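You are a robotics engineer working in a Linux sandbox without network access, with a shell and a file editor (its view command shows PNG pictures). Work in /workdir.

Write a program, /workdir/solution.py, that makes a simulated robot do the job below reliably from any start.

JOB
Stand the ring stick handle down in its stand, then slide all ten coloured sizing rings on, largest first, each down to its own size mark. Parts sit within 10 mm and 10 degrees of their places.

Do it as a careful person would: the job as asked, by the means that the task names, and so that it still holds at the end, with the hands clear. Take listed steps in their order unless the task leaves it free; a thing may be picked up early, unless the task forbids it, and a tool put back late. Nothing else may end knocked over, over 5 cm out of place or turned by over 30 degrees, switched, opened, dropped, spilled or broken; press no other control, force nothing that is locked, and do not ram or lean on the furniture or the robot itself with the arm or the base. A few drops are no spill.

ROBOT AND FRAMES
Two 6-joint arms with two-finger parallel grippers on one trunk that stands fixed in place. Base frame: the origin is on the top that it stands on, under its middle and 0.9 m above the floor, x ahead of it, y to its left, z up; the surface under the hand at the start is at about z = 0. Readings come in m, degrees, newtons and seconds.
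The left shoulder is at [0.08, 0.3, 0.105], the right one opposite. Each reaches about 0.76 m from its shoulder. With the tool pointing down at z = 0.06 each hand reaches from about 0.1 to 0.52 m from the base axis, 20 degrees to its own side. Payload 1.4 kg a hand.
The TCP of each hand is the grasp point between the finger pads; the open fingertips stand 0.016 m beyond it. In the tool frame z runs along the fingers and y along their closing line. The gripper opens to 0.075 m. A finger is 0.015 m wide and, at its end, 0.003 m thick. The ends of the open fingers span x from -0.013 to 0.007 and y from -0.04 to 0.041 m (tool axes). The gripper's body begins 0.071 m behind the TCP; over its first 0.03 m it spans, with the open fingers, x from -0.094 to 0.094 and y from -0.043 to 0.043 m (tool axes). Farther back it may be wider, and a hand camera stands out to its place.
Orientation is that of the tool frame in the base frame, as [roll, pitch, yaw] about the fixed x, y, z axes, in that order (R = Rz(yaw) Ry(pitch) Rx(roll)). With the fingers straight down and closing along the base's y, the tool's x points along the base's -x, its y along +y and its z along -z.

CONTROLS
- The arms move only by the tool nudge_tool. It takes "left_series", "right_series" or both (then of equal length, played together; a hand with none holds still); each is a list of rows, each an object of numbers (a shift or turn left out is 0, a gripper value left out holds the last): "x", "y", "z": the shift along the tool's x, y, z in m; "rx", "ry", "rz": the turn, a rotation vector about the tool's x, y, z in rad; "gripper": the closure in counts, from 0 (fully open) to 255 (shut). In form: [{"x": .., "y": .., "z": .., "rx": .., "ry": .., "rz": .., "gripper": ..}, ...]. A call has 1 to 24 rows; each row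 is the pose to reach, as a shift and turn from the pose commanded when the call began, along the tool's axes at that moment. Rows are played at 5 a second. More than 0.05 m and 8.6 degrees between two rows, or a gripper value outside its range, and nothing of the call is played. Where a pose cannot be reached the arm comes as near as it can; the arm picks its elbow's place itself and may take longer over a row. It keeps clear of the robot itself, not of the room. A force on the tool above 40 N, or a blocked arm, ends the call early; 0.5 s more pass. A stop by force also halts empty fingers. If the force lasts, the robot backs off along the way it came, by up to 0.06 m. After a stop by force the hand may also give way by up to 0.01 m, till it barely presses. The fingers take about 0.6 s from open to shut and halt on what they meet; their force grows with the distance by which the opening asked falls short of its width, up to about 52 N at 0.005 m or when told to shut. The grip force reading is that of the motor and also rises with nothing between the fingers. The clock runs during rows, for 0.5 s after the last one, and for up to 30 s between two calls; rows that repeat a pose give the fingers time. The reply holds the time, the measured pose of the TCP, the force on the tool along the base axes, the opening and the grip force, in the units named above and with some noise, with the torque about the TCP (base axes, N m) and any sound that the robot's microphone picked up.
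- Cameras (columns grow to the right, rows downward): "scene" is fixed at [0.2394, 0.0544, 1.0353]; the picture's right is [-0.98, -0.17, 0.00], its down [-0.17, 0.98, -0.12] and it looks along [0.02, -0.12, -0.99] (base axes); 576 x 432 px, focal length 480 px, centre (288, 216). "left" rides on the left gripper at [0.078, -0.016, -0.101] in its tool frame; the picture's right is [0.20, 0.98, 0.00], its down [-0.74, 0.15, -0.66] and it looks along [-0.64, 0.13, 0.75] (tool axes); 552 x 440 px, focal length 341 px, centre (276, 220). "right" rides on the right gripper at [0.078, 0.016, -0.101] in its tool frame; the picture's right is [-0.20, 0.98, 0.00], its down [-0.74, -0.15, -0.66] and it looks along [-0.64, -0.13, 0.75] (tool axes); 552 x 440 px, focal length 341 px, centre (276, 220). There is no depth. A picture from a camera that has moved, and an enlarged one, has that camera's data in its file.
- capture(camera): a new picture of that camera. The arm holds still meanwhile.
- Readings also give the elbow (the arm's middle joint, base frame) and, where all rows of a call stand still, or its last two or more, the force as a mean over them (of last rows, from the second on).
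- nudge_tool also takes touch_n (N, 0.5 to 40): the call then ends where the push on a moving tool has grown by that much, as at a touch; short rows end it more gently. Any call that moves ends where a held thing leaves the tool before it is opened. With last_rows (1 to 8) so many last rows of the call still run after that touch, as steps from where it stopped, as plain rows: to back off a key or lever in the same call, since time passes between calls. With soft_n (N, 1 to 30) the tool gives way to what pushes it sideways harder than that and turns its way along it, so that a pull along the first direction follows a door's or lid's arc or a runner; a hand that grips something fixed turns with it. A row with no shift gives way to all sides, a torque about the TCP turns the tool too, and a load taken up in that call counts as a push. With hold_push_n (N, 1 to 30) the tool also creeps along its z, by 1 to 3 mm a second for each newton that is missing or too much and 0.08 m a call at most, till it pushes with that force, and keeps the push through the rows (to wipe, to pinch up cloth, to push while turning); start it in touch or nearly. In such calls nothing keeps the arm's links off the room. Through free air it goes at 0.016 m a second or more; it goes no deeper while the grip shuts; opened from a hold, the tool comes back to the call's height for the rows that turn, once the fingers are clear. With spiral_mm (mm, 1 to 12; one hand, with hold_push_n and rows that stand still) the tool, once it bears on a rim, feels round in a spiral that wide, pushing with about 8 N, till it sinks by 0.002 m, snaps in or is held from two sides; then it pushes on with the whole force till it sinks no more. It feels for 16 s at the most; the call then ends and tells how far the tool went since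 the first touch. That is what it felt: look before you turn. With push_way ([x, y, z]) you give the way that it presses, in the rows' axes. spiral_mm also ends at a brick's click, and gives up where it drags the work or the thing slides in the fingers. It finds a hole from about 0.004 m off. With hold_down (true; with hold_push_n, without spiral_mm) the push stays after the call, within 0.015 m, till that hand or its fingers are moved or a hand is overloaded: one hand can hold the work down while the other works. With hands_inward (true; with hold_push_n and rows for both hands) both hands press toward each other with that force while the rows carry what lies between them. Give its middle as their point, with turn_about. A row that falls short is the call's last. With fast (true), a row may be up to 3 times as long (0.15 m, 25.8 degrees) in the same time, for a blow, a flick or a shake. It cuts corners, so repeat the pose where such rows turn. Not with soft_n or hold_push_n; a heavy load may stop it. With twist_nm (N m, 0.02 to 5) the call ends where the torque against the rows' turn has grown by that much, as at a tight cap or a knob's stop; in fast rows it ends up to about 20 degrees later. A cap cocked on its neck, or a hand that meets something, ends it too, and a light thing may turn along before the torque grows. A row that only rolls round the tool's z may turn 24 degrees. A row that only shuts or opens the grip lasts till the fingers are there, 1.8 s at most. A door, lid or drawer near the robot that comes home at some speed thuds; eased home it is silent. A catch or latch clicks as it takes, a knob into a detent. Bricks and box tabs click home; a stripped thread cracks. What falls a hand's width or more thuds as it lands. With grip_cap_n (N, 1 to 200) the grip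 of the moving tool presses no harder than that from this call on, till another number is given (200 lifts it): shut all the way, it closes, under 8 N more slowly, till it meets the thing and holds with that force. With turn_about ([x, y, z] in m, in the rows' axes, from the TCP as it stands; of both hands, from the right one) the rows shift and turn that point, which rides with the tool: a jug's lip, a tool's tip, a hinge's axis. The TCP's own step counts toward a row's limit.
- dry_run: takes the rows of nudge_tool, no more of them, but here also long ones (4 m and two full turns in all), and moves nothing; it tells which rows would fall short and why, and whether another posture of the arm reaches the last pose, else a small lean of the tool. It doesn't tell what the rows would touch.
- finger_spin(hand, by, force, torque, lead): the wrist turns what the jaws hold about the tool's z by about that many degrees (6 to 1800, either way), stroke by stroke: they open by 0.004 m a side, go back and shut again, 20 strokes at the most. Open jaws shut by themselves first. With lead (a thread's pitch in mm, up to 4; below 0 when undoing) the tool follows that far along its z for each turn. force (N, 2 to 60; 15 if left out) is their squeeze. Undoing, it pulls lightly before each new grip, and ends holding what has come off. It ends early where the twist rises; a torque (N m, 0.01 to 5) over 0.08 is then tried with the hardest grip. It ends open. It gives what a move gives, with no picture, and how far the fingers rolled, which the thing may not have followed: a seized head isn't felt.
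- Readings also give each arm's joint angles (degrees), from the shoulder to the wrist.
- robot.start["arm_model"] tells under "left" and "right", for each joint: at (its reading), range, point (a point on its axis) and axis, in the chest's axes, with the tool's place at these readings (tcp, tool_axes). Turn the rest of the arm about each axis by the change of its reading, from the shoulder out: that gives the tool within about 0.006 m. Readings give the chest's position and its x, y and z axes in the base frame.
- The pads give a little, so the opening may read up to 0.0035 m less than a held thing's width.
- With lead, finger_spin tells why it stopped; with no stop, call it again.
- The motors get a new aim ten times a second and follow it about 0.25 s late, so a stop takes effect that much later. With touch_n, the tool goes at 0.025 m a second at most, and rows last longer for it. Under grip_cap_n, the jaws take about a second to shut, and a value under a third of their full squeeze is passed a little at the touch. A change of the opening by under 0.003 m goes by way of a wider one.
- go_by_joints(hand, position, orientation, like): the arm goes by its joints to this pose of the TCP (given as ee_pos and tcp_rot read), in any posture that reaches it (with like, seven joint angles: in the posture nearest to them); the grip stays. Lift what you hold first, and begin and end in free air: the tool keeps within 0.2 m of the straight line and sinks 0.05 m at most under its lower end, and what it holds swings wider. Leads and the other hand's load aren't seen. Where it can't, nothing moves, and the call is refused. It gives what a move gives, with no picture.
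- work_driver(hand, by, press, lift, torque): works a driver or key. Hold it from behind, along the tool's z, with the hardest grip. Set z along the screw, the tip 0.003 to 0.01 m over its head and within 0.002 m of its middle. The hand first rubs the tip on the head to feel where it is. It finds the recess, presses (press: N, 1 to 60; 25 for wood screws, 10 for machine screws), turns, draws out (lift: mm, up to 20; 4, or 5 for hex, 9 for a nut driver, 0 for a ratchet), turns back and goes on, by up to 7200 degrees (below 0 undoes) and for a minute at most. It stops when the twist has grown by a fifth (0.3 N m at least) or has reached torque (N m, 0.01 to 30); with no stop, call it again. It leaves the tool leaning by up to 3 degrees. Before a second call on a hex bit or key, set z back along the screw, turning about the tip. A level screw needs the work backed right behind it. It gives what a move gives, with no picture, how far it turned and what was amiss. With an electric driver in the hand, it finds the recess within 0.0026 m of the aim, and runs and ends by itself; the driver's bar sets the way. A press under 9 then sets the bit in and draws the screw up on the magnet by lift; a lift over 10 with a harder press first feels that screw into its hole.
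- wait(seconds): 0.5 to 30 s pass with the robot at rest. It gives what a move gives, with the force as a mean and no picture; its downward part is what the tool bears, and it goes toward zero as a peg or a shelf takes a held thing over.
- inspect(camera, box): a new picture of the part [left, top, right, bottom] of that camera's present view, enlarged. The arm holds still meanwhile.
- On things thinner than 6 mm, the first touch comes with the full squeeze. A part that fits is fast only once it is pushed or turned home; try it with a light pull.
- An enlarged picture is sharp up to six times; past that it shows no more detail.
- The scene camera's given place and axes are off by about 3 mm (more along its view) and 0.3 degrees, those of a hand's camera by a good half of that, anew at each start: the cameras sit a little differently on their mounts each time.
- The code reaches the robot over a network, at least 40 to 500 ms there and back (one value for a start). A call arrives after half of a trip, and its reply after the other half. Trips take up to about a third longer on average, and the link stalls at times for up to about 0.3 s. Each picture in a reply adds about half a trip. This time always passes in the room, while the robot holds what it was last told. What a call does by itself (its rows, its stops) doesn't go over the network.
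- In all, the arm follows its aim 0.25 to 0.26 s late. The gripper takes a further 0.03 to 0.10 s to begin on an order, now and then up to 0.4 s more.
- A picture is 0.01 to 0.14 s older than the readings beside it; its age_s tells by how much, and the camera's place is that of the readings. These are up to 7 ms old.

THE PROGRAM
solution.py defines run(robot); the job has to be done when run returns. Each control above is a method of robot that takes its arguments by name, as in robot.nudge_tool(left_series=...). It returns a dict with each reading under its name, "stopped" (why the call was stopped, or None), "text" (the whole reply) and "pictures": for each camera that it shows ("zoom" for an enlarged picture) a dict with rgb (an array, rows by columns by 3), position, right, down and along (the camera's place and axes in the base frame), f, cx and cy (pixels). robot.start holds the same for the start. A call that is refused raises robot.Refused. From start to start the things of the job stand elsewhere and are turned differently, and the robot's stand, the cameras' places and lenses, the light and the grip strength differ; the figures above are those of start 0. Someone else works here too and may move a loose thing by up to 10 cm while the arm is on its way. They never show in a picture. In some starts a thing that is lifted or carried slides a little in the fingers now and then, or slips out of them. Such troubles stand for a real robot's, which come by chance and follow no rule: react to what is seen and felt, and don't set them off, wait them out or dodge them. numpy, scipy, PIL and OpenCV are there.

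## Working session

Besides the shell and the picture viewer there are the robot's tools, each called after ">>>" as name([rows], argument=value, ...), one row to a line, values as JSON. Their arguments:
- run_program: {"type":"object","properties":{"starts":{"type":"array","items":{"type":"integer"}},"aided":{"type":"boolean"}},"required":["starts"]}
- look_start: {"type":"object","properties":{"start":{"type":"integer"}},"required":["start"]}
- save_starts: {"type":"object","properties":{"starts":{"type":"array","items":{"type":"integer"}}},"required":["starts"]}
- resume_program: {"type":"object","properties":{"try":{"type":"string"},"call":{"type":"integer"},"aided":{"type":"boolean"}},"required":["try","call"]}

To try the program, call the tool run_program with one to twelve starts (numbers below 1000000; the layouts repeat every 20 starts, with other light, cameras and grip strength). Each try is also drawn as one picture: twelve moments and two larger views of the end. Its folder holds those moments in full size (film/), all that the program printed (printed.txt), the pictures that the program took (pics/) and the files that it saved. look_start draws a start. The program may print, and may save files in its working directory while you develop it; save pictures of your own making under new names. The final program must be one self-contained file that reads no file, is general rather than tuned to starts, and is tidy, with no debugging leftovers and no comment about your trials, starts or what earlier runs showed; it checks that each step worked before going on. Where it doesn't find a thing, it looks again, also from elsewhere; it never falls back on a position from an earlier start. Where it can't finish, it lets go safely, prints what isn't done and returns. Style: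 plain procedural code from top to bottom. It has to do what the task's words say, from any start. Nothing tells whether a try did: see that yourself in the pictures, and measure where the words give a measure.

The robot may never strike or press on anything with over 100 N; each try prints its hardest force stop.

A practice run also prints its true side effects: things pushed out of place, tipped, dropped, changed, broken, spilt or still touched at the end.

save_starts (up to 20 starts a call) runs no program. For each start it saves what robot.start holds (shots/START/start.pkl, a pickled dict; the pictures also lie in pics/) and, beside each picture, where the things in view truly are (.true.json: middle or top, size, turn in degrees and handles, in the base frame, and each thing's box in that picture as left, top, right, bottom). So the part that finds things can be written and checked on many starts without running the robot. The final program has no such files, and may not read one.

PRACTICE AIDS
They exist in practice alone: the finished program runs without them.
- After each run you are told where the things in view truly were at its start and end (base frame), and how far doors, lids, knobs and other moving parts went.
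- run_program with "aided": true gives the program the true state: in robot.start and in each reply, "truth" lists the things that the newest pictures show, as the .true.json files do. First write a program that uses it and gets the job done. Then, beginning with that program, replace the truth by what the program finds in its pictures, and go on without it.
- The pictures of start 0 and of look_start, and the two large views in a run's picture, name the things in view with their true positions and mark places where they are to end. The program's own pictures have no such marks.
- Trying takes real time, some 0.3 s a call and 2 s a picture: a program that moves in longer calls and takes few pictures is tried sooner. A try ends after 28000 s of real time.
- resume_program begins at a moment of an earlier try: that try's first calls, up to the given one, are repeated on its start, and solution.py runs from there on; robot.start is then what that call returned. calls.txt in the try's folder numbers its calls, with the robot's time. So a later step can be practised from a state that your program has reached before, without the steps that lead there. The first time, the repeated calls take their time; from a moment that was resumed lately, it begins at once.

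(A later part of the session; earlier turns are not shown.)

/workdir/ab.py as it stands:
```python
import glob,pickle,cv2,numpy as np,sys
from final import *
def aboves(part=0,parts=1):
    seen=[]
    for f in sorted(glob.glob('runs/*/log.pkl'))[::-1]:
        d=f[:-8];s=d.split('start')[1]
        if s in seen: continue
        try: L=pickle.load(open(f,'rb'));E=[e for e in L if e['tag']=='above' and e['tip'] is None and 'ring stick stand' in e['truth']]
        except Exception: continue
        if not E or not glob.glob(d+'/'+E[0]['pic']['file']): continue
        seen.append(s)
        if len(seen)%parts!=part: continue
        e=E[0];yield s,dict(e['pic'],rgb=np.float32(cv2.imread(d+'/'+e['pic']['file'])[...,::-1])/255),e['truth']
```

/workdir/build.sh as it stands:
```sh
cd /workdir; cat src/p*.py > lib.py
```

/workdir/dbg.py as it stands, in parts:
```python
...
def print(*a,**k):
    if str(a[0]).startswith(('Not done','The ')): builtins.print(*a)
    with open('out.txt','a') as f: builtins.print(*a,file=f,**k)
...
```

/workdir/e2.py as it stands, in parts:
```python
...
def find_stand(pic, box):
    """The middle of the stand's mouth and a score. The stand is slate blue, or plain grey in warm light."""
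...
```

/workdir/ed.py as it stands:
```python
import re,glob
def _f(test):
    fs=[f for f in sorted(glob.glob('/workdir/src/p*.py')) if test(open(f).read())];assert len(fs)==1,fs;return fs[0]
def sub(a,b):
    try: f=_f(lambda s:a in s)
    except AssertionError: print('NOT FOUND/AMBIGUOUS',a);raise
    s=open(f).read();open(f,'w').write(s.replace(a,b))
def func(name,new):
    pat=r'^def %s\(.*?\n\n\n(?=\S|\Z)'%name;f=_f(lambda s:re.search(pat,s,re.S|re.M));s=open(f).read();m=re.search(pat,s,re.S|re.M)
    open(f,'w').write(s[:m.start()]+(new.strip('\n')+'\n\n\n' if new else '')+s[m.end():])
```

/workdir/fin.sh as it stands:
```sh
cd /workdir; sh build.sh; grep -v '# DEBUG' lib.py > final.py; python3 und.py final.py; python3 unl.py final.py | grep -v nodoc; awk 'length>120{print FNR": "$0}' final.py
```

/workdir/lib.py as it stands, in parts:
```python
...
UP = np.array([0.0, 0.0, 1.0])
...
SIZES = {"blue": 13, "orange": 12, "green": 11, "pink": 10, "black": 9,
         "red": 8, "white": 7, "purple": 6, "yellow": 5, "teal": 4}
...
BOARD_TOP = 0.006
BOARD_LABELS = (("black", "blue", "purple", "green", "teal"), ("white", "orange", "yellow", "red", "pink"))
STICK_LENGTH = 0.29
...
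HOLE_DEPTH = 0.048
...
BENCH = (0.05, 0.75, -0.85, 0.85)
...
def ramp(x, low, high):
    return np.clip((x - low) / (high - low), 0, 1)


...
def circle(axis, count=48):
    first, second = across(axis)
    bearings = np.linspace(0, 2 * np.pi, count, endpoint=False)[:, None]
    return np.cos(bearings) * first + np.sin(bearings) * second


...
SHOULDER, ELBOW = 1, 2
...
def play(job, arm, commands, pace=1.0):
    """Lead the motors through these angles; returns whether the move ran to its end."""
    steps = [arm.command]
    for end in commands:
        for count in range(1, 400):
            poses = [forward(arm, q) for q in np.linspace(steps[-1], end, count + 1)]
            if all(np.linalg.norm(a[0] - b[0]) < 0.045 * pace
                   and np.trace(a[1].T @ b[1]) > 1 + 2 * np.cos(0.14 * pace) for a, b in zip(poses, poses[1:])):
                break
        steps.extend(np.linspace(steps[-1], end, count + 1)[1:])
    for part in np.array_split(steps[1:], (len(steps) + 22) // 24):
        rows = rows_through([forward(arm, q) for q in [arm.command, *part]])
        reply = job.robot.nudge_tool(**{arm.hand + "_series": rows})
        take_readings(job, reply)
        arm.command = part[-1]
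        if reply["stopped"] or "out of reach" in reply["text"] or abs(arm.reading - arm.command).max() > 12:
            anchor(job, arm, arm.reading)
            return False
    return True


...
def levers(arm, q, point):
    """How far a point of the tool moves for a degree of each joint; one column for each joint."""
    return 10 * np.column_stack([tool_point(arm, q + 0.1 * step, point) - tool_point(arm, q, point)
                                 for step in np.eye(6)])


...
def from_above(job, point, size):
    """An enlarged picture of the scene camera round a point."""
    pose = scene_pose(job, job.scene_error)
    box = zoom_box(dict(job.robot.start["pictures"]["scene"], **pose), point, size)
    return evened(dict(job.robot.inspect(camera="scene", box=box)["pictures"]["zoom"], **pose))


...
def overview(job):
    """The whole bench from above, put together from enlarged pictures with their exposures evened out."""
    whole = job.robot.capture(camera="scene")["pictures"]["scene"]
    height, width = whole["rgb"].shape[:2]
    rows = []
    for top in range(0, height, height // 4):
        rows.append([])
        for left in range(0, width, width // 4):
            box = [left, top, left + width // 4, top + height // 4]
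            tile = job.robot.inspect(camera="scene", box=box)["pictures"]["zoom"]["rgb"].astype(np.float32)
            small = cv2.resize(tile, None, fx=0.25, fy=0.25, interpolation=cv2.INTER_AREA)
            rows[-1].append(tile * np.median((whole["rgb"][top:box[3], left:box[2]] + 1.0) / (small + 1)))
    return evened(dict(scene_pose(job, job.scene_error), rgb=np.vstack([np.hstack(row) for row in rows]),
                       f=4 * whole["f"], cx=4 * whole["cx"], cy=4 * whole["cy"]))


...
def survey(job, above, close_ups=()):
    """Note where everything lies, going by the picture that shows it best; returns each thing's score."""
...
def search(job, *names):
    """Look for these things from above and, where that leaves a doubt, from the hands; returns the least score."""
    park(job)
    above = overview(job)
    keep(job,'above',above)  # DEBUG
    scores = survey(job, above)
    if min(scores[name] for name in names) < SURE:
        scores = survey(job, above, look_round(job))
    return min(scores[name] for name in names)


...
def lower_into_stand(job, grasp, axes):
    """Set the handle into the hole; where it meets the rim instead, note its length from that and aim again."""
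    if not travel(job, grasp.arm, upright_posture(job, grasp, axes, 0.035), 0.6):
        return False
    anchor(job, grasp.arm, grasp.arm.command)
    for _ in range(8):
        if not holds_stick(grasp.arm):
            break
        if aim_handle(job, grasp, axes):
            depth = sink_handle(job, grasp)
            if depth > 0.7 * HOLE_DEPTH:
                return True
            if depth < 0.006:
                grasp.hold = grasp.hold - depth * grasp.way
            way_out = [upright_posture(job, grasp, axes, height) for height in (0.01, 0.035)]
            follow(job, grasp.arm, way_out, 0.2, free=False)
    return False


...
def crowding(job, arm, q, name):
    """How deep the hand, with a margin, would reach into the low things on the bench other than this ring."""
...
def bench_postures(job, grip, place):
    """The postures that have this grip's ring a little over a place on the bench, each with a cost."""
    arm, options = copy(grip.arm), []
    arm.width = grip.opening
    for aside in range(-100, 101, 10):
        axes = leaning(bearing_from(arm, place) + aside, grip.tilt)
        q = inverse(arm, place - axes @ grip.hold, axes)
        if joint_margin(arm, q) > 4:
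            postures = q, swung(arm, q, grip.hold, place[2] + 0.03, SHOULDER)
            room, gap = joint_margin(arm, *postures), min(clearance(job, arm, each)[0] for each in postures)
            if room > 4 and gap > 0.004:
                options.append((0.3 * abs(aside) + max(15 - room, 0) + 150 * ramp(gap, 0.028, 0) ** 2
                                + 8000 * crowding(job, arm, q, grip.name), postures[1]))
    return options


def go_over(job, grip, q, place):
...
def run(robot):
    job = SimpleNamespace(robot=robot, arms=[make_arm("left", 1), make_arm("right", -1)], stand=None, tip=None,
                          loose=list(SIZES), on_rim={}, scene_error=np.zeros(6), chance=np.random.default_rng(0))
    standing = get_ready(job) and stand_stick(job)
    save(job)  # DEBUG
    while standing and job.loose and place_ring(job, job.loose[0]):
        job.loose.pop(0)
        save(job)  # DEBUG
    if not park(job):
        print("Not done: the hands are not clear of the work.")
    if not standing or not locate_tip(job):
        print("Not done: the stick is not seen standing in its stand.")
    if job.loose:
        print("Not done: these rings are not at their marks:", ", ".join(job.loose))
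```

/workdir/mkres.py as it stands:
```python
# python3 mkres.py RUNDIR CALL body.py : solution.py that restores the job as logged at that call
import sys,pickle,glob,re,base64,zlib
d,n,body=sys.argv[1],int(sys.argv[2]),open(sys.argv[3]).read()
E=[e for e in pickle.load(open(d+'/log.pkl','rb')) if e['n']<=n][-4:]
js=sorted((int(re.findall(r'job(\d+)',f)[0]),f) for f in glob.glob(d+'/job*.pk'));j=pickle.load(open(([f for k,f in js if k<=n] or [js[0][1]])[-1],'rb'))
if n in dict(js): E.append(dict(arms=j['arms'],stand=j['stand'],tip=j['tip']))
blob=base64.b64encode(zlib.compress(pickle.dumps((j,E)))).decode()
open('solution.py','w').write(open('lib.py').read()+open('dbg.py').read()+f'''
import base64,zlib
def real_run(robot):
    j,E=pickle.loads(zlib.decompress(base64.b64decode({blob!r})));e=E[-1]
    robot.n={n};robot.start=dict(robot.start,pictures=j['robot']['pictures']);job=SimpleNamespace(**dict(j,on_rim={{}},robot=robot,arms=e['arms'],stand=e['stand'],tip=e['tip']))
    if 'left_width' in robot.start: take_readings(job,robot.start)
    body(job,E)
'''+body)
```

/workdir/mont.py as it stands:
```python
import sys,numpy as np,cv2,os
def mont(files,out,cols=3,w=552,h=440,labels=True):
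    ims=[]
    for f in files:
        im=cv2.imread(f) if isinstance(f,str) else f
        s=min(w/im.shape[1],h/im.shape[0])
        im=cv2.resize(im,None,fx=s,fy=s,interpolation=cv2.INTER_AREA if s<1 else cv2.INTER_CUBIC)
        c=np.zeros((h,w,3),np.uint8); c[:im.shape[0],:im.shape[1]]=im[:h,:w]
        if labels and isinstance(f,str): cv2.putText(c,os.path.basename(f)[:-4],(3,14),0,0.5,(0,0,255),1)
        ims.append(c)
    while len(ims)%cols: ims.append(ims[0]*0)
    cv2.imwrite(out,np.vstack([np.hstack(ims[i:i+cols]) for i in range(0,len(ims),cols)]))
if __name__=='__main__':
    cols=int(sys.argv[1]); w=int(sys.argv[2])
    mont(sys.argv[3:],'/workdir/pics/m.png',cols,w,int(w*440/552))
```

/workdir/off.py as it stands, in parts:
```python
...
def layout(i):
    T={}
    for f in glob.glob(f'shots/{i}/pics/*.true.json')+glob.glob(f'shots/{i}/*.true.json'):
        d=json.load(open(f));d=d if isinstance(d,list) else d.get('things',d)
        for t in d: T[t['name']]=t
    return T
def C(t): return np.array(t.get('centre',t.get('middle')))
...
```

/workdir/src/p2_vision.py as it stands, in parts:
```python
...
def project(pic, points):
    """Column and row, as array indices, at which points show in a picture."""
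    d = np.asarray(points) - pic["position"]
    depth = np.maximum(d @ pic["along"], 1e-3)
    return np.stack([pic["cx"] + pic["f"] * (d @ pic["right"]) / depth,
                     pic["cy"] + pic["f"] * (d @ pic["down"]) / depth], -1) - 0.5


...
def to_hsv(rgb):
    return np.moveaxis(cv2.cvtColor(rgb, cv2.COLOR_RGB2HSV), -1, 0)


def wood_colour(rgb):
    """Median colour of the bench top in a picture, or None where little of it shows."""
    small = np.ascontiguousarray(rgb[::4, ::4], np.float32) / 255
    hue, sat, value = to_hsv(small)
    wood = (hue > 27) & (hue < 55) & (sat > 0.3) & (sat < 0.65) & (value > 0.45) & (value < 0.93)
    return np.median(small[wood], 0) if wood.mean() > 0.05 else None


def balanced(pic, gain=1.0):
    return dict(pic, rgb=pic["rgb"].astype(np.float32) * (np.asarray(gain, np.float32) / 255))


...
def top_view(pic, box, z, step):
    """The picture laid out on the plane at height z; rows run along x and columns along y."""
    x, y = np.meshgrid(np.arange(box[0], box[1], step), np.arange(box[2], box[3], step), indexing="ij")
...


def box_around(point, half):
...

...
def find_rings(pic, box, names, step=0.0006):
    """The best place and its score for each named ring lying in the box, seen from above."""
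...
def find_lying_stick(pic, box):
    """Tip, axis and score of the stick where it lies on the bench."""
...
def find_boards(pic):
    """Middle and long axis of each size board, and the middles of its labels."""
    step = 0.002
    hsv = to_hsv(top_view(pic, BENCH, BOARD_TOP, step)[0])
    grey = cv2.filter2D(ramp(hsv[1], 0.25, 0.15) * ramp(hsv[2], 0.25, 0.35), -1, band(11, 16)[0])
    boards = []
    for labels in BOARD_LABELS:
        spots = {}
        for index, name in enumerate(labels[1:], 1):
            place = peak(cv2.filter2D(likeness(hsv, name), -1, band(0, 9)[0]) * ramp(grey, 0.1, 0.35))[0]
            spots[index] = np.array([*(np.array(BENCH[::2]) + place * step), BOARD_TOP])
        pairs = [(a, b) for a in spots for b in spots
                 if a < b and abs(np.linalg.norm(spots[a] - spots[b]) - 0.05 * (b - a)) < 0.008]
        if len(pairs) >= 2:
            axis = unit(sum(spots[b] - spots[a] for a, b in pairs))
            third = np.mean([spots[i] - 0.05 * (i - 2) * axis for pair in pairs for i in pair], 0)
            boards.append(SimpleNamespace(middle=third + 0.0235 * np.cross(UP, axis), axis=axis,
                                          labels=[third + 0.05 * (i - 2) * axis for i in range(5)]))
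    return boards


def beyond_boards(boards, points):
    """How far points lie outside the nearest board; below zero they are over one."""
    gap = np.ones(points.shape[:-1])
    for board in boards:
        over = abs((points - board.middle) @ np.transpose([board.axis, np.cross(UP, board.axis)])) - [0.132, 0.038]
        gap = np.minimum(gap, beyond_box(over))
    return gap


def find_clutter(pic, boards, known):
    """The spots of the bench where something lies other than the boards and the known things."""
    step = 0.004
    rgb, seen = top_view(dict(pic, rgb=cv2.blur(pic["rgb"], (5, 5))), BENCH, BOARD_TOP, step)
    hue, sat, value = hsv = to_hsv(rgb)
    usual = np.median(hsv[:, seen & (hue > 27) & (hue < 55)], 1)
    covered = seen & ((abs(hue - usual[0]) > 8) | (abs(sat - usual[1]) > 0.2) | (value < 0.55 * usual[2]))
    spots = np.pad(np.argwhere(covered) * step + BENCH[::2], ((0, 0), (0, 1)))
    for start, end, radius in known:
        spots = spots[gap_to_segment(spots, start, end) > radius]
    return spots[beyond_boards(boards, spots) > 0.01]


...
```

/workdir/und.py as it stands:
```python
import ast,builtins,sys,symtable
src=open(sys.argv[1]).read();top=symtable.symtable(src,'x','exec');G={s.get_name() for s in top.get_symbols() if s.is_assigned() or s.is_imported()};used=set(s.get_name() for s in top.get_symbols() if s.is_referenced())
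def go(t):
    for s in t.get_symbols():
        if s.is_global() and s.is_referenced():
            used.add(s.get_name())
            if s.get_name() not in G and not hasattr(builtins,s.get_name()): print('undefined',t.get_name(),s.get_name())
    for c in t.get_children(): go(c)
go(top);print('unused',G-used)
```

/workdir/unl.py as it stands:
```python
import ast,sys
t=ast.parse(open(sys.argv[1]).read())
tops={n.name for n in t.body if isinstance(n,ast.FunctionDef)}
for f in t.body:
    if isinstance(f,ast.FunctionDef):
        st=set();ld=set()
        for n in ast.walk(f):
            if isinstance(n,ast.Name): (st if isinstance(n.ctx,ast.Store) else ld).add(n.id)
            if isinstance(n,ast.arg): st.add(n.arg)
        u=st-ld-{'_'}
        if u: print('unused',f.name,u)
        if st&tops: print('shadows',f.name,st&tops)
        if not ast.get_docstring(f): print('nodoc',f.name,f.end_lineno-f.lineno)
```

```bash
cd /workdir && cat > e3.py <<'E'
from ed import *
func('evened','''
def evened(pic, tint=1.0):
    """A picture with its brightness set by the bench top, and its colours by a gain for each of them."""
    wood = wood_colour(pic["rgb"])
    return balanced(pic, tint if wood is None else tint * 0.8 / wood[0])
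''')
sub('ramp(hsv[1], 0.25, 0.15) * ramp(hsv[2], 0.25, 0.35)','ramp(hsv[1], 0.38, 0.24) * ramp(hsv[2], 0.25, 0.35)')
sub('''def beyond_boards(''','''def find_tint(pic):
    """The gains that take a picture's colour cast away, going by the plain, slightly warm grey of the boards."""
    greys = [top_view(pic, box_around(label + 0.037 * np.cross(UP, board.axis), 0.008), BOARD_TOP, 0.002)[0][:8, :8]
             for board in find_boards(pic) for label in board.labels]
    gains = BOARD_GREY / np.median(greys, (0, 1, 2)) if greys else np.ones(3)
    return np.float32(np.clip(gains / gains[0], 0.7, 1.4))


def beyond_boards(''')
sub('''BOARD_LABELS = ''','''BOARD_GREY = np.array([1.0, 0.97, 0.93])
BOARD_LABELS = ''')
sub('''["pictures"]["zoom"], **pose))''','''["pictures"]["zoom"], **pose), job.tint)''')
sub('''cy=4 * whole["cy"]))''','''cy=4 * whole["cy"]), job.tint)''')
sub('''    above = overview(job)
    survey(job, above)
''','''    above = overview(job)
    job.tint = find_tint(above)
    above["rgb"] *= job.tint
    print('tint',job.tint)  # DEBUG
    survey(job, above)
''')
sub('''loose=list(SIZES), on_rim={}, scene_error=np.zeros(6), chance=np.random.default_rng(0))''','''loose=list(SIZES), on_rim={}, scene_error=np.zeros(6), tint=1.0,
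                          chance=np.random.default_rng(0))''')
E
python3 e3.py; sh fin.sh; cat > st2.py <<'E'
from ab import *
cast=float(sys.argv[1])
for s,pic,T in aboves():
    c=np.array(T['ring stick stand']['centre']);px=project(pic,c*[1,1,0]+.01*UP+.035*circle(UP)).astype(int)
    col=np.median(pic['rgb'][px[:,1],px[:,0]],0)
    if cast: g=cast/(col[2]/col[0]);pic['rgb']=np.clip(pic['rgb']*np.float32([1,g**.55,g]),0,1)
    n0=len(find_boards(pic));pic['rgb']*=find_tint(pic);n1=len(find_boards(pic));out=''
    p,sc=find_stand(pic,BENCH);er=np.linalg.norm((p-c)[:2])*1e3
    if sc<.8 or er>8: out+=' stand %.2f/%.0f'%(sc,er)
    tip,ax,sc=find_lying_stick(pic,BENCH);er=np.linalg.norm((tip+.145*ax-T['ring stick']['centre'])[:2])*1e3
    if sc<.7 or er>8: out+=' stick %.2f/%.0f'%(sc,er)
    if n0+n1<4: out+=' boards %d %d'%(n0,n1)
    for n,(p,sc) in find_rings(pic,BENCH,list(SIZES)).items():
        er=np.linalg.norm((p-T[n+' sizing ring']['centre'])[:2])*1e3 if n+' sizing ring' in T else -1
        if sc<0.45 or not 0<=er<8: out+=' %s %.2f/%.0f'%(n,sc,er)
    if out: print(s,out,flush=True)
E
(OMP_NUM_THREADS=1 python3 st2.py 0.9 > c1.txt 2>&1 &  OMP_NUM_THREADS=1 python3 st2.py 1.55 > c2.txt 2>&1; wait); cat c1.txt; echo; cat c2.txt
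```

```text
unused {'run'}
87  black 0.41/2
78  black 0.44/1
67  black 0.40/2
62  yellow 0.39/3
52  stand 0.54/1
7  black 0.39/2

117  boards 1 2
116  boards 1 2
115  boards 1 2
113  boards 1 2
112  boards 1 2
99  boards 1 2
95  boards 1 2
94  boards 1 2
89  boards 1 2
88  boards 1 2
87  boards 1 2 black 0.40/2
82  boards 1 2
81  boards 1 2
80  boards 1 2
104  boards 1 2
84  boards 1 2
79  boards 1 2
78  boards 1 2 black 0.45/1
74  boards 1 2
73  boards 1 2
67  boards 1 2 black 0.40/2
65  boards 1 2
66  boards 1 2
61  boards 1 2
51  boards 1 2
48  boards 1 2
71  boards 1 2
62  boards 1 2 yellow 0.39/3
53  boards 1 2
52  stand 0.18/399 stick 0.69/1 boards 1 2
50  boards 1 2
49  boards 1 2
42  boards 1 2
7  black 0.39/2
22  boards 1 2
```

```bash
cd /workdir && cat > t.py <<'E'
from ab import *
ims=[]
for s,pic,T in aboves():
    if s in('52','113'): pic['rgb']*=find_tint(pic);ims.append(cv2.resize(np.uint8(np.clip(pic['rgb'][...,::-1]*255,0,255)),None,fx=.28,fy=.28,interpolation=cv2.INTER_AREA))
cv2.imwrite('pics/m.png',np.hstack(ims))
E
python3 t.py
```

```text
(no output)
```

View /workdir/pics/m.png

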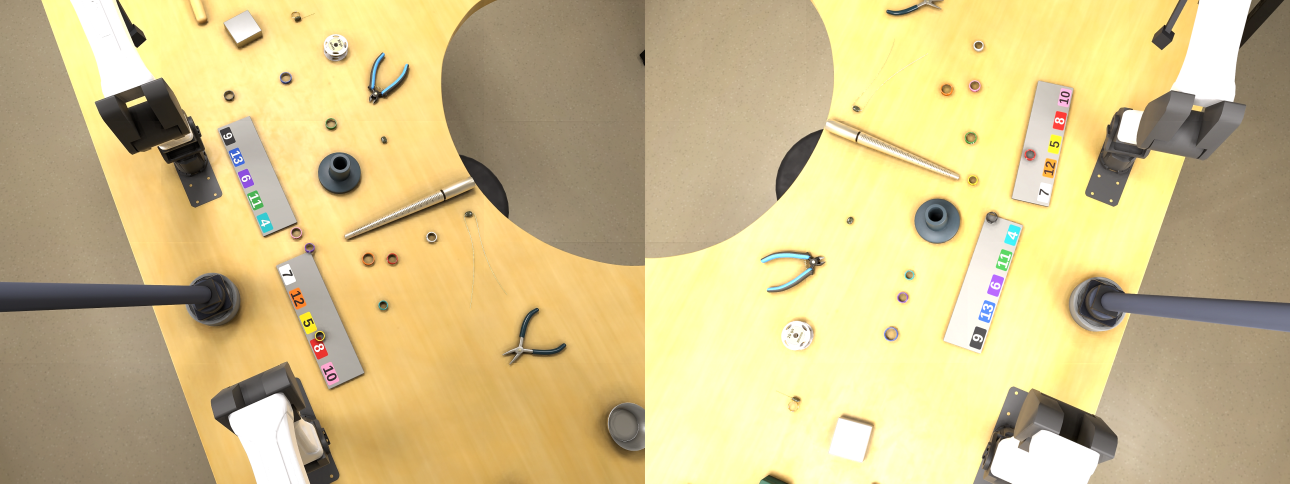

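```bash
cd /workdir && grep -n wood_colour src/*.py; cat > e4.py <<'E'
from ed import *
func('wood_colour','''
def wood_brightness(rgb):
    """How bright the bench top is in a picture, leaving out the darker floor; None where little of it shows."""
    hue, sat, value = to_hsv(np.ascontiguousarray(rgb[::4, ::4], np.float32) / 255)
    brown = value[(hue > 27) & (hue < 55) & (sat > 0.3) & (sat < 0.68) & (value > 0.45)]
    return np.median(brown[brown > 0.65 * np.percentile(brown, 90)]) if brown.size > 0.05 * value.size else None
''')
sub('''    wood = wood_colour(pic["rgb"])
    return balanced(pic, tint if wood is None else tint * 0.8 / wood[0])''','''    return balanced(pic, tint * 0.8 / (wood_brightness(pic["rgb"]) or 0.8))''')
E
python3 e4.py; sh fin.sh; cat > t.py <<'E'
import glob,cv2,numpy as np,final,final_042,json
R=[]
for d in sorted(glob.glob('runs/04[125]_*')):
    fs=sorted(glob.glob(d+'/pics/*scene.png'))
    im=cv2.imread(fs[-1])[...,::-1];a=final.wood_brightness(im);b=final_042.wood_colour(im)
    R.append('%s %.2f/%.2f'%(d.split('start')[1],a,b[0] if b is not None else 0))
print(*R,sep='  ')
E
python3 t.py
```

```text
src/p2_vision.py:43:def wood_colour(rgb):
src/p2_vision.py:57:    wood = wood_colour(pic["rgb"])
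unused {'run'}
104 0.70/0.70  80 0.72/0.72  81 0.80/0.78  82 0.95/0.85  83 0.71/0.71  87 0.79/0.78  88 0.68/0.68  89 0.81/0.81  90 0.76/0.75  94 0.73/0.73  95 0.76/0.76  99 0.89/0.84  200 0.78/0.77  201 0.80/0.80  202 0.87/0.82  203 0.75/0.75  204 0.89/0.84  205 1.00/0.85  206 0.85/0.85  207 0.68/0.68  208 0.75/0.75  209 0.81/0.81  210 0.69/0.69  211 0.78/0.78  112 0.79/0.79  113 0.83/0.74  114 0.65/0.65  115 0.70/0.70  116 0.77/0.76  117 0.86/0.84
```

```bash
cd /workdir && cat runs/042_start205/pics/$(ls runs/042_start205/pics | grep scene.json | tail -1) | tr -d ' \n' | head -c 500; echo; cat > st4.py <<'E'
import glob,cv2,numpy as np,final,final_042,json,sys,os
from types import SimpleNamespace as N
from off import layout,C
def load(f):
    j=json.load(open(f[:-3]+'json'));return dict({k:np.array(v) if isinstance(v,list) else v for k,v in j.items()},rgb=cv2.imread(f)[...,::-1])
seen=[];tot=[]
for d in sorted(glob.glob('runs/*'))[::-1]:
    s=int(d.split('start')[1]);fs=sorted(glob.glob(d+'/pics/*.png'),key=lambda x:int(x.split('/')[-1].split('_')[0]))
    k=[i for i,f in enumerate(fs) if 'scene' in f and len(fs)>i+16 and all('zoom' in g for g in fs[i+1:i+17])]
    if s in seen or not k or k[0]>5 or not open(d+'/calls.txt').readline().startswith('1 0'): continue
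    seen.append(s)
    if len(seen)%2!=int(sys.argv[1]): continue
    P=[load(f) for f in fs[k[0]:k[0]+17]];T=layout(s%20);res=[]
    for m in(final_042,final):
        it=iter(P[1:]);job=N(scene_error=np.zeros(6),tint=1.0,robot=N(start={'pictures':{'scene':P[0]}},capture=lambda **k:{'pictures':{'scene':P[0]}},inspect=lambda **k:{'pictures':{'zoom':next(it)}}))
        pic=m.overview(job)
        if m is final: pic['rgb']*=m.find_tint(pic)
        r={n+' sizing ring':v for n,v in m.find_rings(pic,m.BENCH,list(m.SIZES)).items()};r['ring stick stand']=m.find_stand(pic,m.BENCH);t,a,sc=m.find_lying_stick(pic,m.BENCH);r['ring stick']=t+.145*a,sc
        res.append({n:sc*(1 if n not in T or np.linalg.norm((p-C(T[n]))[:2])<.012 else -1) for n,(p,sc) in r.items()});B=m.find_boards(pic);res[-1]['boards']=len(B)/2-.1;res[-1]['cl']=len(m.find_clutter(pic,B,[]))
    o=' '.join('%s %.2f>%.2f'%(n.replace(' sizing ring',''),res[0].get(n,0),res[1][n]) for n in res[1] if min(res[0].get(n,0),res[1][n])<.5)
    if o or abs(np.log(res[0]['cl']/res[1]['cl']))>.2: print(s,o,'| clutter',res[0]['cl'],res[1]['cl'],flush=True)
print(len(seen))
E
(for i in 0 1; do OMP_NUM_THREADS=1 timeout 560 python3 st4.py $i & done; wait)
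```

```text
{"position":[0.299,-0.1123,1.0154],"right":[0.993,0.1185,0.0],"down":[0.1162,-0.9742,-0.1937],"along":[-0.0229,0.1923,-0.9811],"f":566.5,"cx":288.0,"cy":216.0,"age_s":0.086}
116 ring stick stand 0.28>1.00 | clutter 4689 5799
211 black 0.45>0.44 | clutter 5453 5568
207 black 0.43>0.42 | clutter 4724 4654
205 black 0.41>0.50 | clutter 17323 19683
204 ring stick stand 0.49>1.00 | clutter 5295 6504
202 yellow 0.47>0.56 boards 0.40>0.90 | clutter 12993 6196
87 black 0.45>0.45 | clutter 3701 3654
82  | clutter 10759 14118
65 red -0.76>-0.75 black -0.83>-0.82 pink -0.23>-0.22 purple -0.21>-0.22 yellow -0.18>-0.19 green -0.15>-0.15 blue -0.14>-0.13 white -0.12>-0.12 ring stick -0.00>-0.05 | clutter 8192 8108
79 pink -0.90>-0.90 orange -0.83>-0.82 black 0.50>0.51 | clutter 6078 6078
78 black 0.44>0.49 | clutter 4613 4623
74 green 0.50>0.51 ring stick stand 0.44>1.00 | clutter 3658 4909
67 black 0.39>0.39 | clutter 5221 5206
61 yellow 0.36>0.85 | clutter 5599 5467
62 yellow 0.38>0.39 | clutter 5734 5690
52 black 0.45>0.56 ring stick stand 0.42>1.00 | clutter 3397 5271
7 black 0.39>0.39 | clutter 5290 5295
26 blue 0.39>0.52 teal 0.38>0.45 black 0.45>0.73 | clutter 5810 6331
6 teal 0.41>0.46 black 0.36>0.70 | clutter 6442 6611
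62
62
```

```bash
cd /workdir && cat > ov.py <<'E'
import glob,cv2,numpy as np,json,final as m
from types import SimpleNamespace as N
def load(f):
    j=json.load(open(f[:-3]+'json'));return dict({k:np.array(v) if isinstance(v,list) else v for k,v in j.items()},rgb=cv2.imread(f)[...,::-1])
def ov(d):
    fs=sorted(glob.glob(d+'/pics/*.png'),key=lambda x:int(x.split('/')[-1].split('_')[0]))
    k=[i for i,f in enumerate(fs) if 'scene' in f and len(fs)>i+16 and all('zoom' in g for g in fs[i+1:i+17])]
    P=[load(f) for f in fs[k[0]:k[0]+17]]
    it=iter(P[1:]);job=N(scene_error=np.zeros(6),tint=1.0,robot=N(start={'pictures':{'scene':P[0]}},capture=lambda **k:{'pictures':{'scene':P[0]}},inspect=lambda **k:{'pictures':{'zoom':next(it)}}))
    pic=m.overview(job);pic['rgb']*=m.find_tint(pic);return pic
if __name__=='__main__':
    import sys;ims=[]
    for d in sys.argv[1:]:
        pic=ov(d);im=np.uint8(np.clip(pic['rgb'][...,::-1]*255,0,255)).copy();c=m.find_clutter(pic,m.find_boards(pic),[]);print(len(c))
        for p in m.project(pic,c): cv2.circle(im,tuple(map(int,p)),2,(255,0,0),-1)
        ims.append(cv2.resize(im,None,fx=.28,fy=.28,interpolation=cv2.INTER_AREA))
    cv2.imwrite('pics/m.png',np.hstack(ims))
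E
python3 ov.py runs/042_start205 runs/041_start82
```

```text
19683
14118
```

View /workdir/pics/m.png

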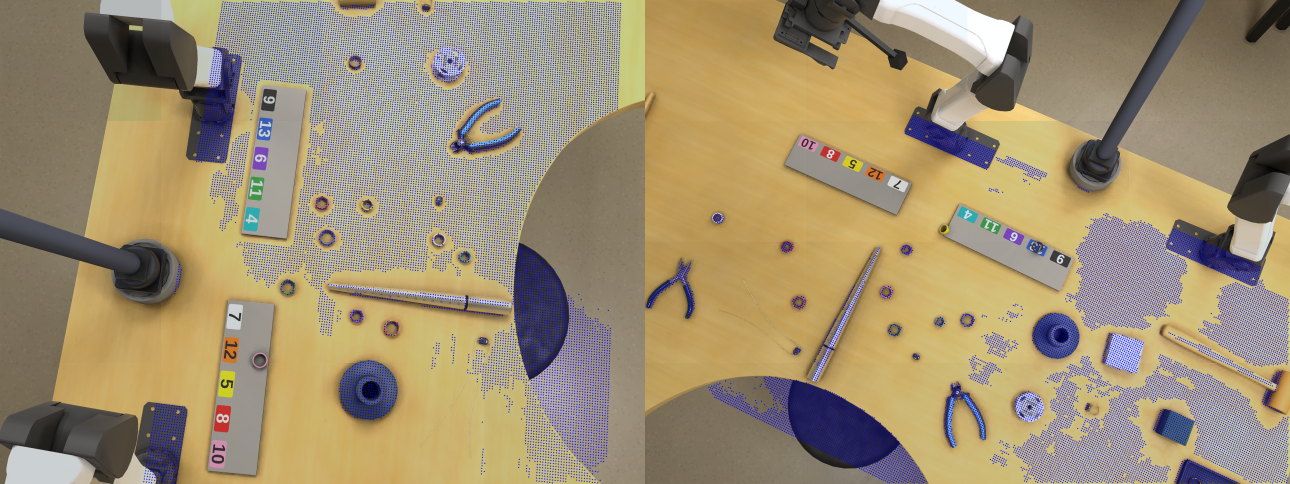

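```bash
cd /workdir && cat > e5.py <<'E'
from ed import *
sub('''    hue, sat, value = hsv = to_hsv(rgb)
    usual = np.median(hsv[:, seen & (hue > 27) & (hue < 55)], 1)
    covered = seen & ((abs(hue - usual[0]) > 8) | (abs(sat - usual[1]) > 0.2) | (value < 0.55 * usual[2]))
''','''    hue, sat, value = to_hsv(rgb)
    # Where the light is glaring, the wood shows pale yellow.
    covered = seen & ((hue < 33) | (hue > 72) | (sat < 0.28) | (sat > 0.72) | (value < 0.45))
''')
sub('''            if room > 4 and gap > 0.004:
                options.append((0.3 * abs(aside) + max(15 - room, 0) + 150 * ramp(gap, 0.028, 0) ** 2
                                + 8000 * crowding(job, arm, q, grip.name), postures[1]))''','''            if room > 4 and gap > 0.004:
                # Near its own foot the hand comes down aslant, and a finger must not come in over the ring.
                descent = levers(arm, q, grip.hold)[:, SHOULDER]
                slant = abs(descent @ axes[:, 1] / descent[2])
                options.append((0.3 * abs(aside) + max(15 - room, 0) + 150 * ramp(gap, 0.028, 0) ** 2
                                + 80 * ramp(slant, 0.3, 0.6) + 8000 * crowding(job, arm, q, grip.name), postures[1]))''')
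E
python3 e5.py; sh fin.sh; python3 ov.py runs/042_start205 runs/041_start82; cp pics/m.png pics/m1.png; python3 ov.py runs/045_start116 runs/041_start88; python3 -c "
import cv2,numpy as np
cv2.imwrite('pics/m.png',cv2.resize(np.vstack([cv2.imread('pics/m1.png'),cv2.imread('pics/m.png')]),None,fx=.8,fy=.8,interpolation=cv2.INTER_AREA))"; grep -A5 '== blue' runs/041_start99/out.txt | cut -c1-150
```

```text
unused {'run'}
6731
5736
5674
6761
== blue 213 left 40 33 [ 74. -37. 150.  62. 128. 106.] 41 [-0.  0.  0.]
   DRY 215 [[74.0, -37.0, 150.0, 62.0, 128.0, 106.0], [74.0, -13.0, 150.0, 62.0, 128.0, 106.0]] left hand would fall short: row 19, 20, 21, 22, 23, 24
   DRY 216 [[-85.0, -25.0, 95.0, 75.0, 90.0, 0.0], [74.0, -37.0, 150.0, 62.0, 128.0, 106.0], [74.0, -13.0, 150.0, 62.0, 128.0, 106.0]] left hand would
   DRY 217 [[-34.0, -30.0, 113.0, 75.0, 103.0, 43.0], [19.0, -34.0, 131.0, 71.0, 115.0, 78.0], [74.0, -37.0, 150.0, 62.0, 128.0, 106.0], [74.0, -13.0,
   no route left [-85. -25.  95.  75.  90.   0.] [ 73.914 -37.328 150.299  62.29  128.421 106.004]
== blue 217 left 40 35 [   9.  -37.  150.   62.   51. -106.] 41 [-0.  0.  0.]
   hover 0 0.72 [-0.9  0.4  0.5] 1.0 paint 0.88
      line_up [0.6]
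   touch [ -3.6  -8.7 -10.2]
   width -0.0257
   anchor [-0.03  0.    0.   -0.   -0.08 -0.01] [-0.04 -0.06 -0.13  0.03 -0.01  0.02]
--
== blue 251 right 45 54 [ 75.  25. 102.   8.  73. -18.] 57 [-0.  0.  0.]
   hover 0 0.64 [ 0.5  1.  -1.2] 2.0 paint 0.74
         tap [ 0.    0.    0.   -0.67 -0.17  0.  ] [ 0.    0.    0.   -2.85 -1.47  0.  ] [-0.03 -0.05  0.   -0.39 -0.2   0.  ]
         tap [ 0.    0.    0.   -0.29 -0.   -0.  ] [ 0.    0.    0.   -2.35  0.    0.  ] [ 0.01  0.   -0.01 -0.11 -0.    0.  ]
      line_up [2.2 1.  0.6]
   touch [-0.   0.1 -1.2]
```

View /workdir/pics/m.png

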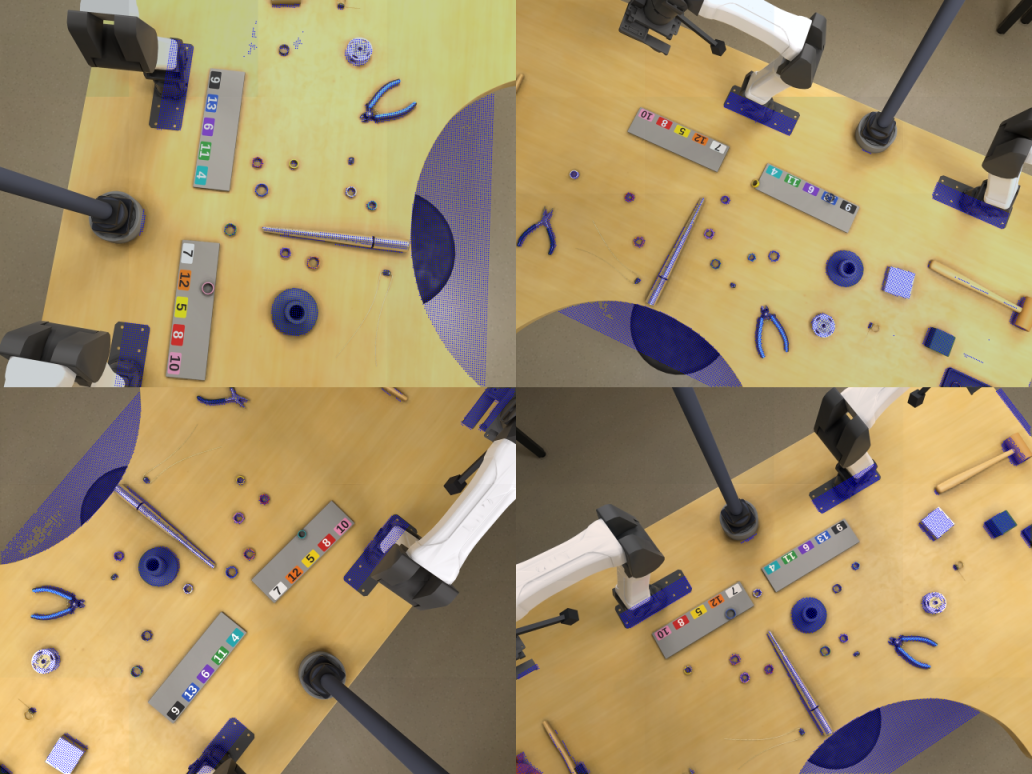

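```bash
cd /workdir && cat > e6.py <<'E'
from ed import *
sub('''        reply = job.robot.nudge_tool(**{arm.hand + "_series": rows})
        take_readings''','''        try:
            reply = job.robot.nudge_tool(**{arm.hand + "_series": rows})
        except job.robot.Refused as refusal:
            print(f"The {arm.hand} arm stays where it is: {refusal}")
            return False
        take_readings''')
sub('depth > 0.7 * HOLE_DEPTH','depth > 0.6 * HOLE_DEPTH')
E
python3 e6.py; sh fin.sh; cat lib.py dbg.py > solution.py; sed -i 's/dict(j,on_rim={{}},/dict(j,on_rim={{}},tint=j.get("tint",1.0),/' mkres.py
```

```text
unused {'run'}
```

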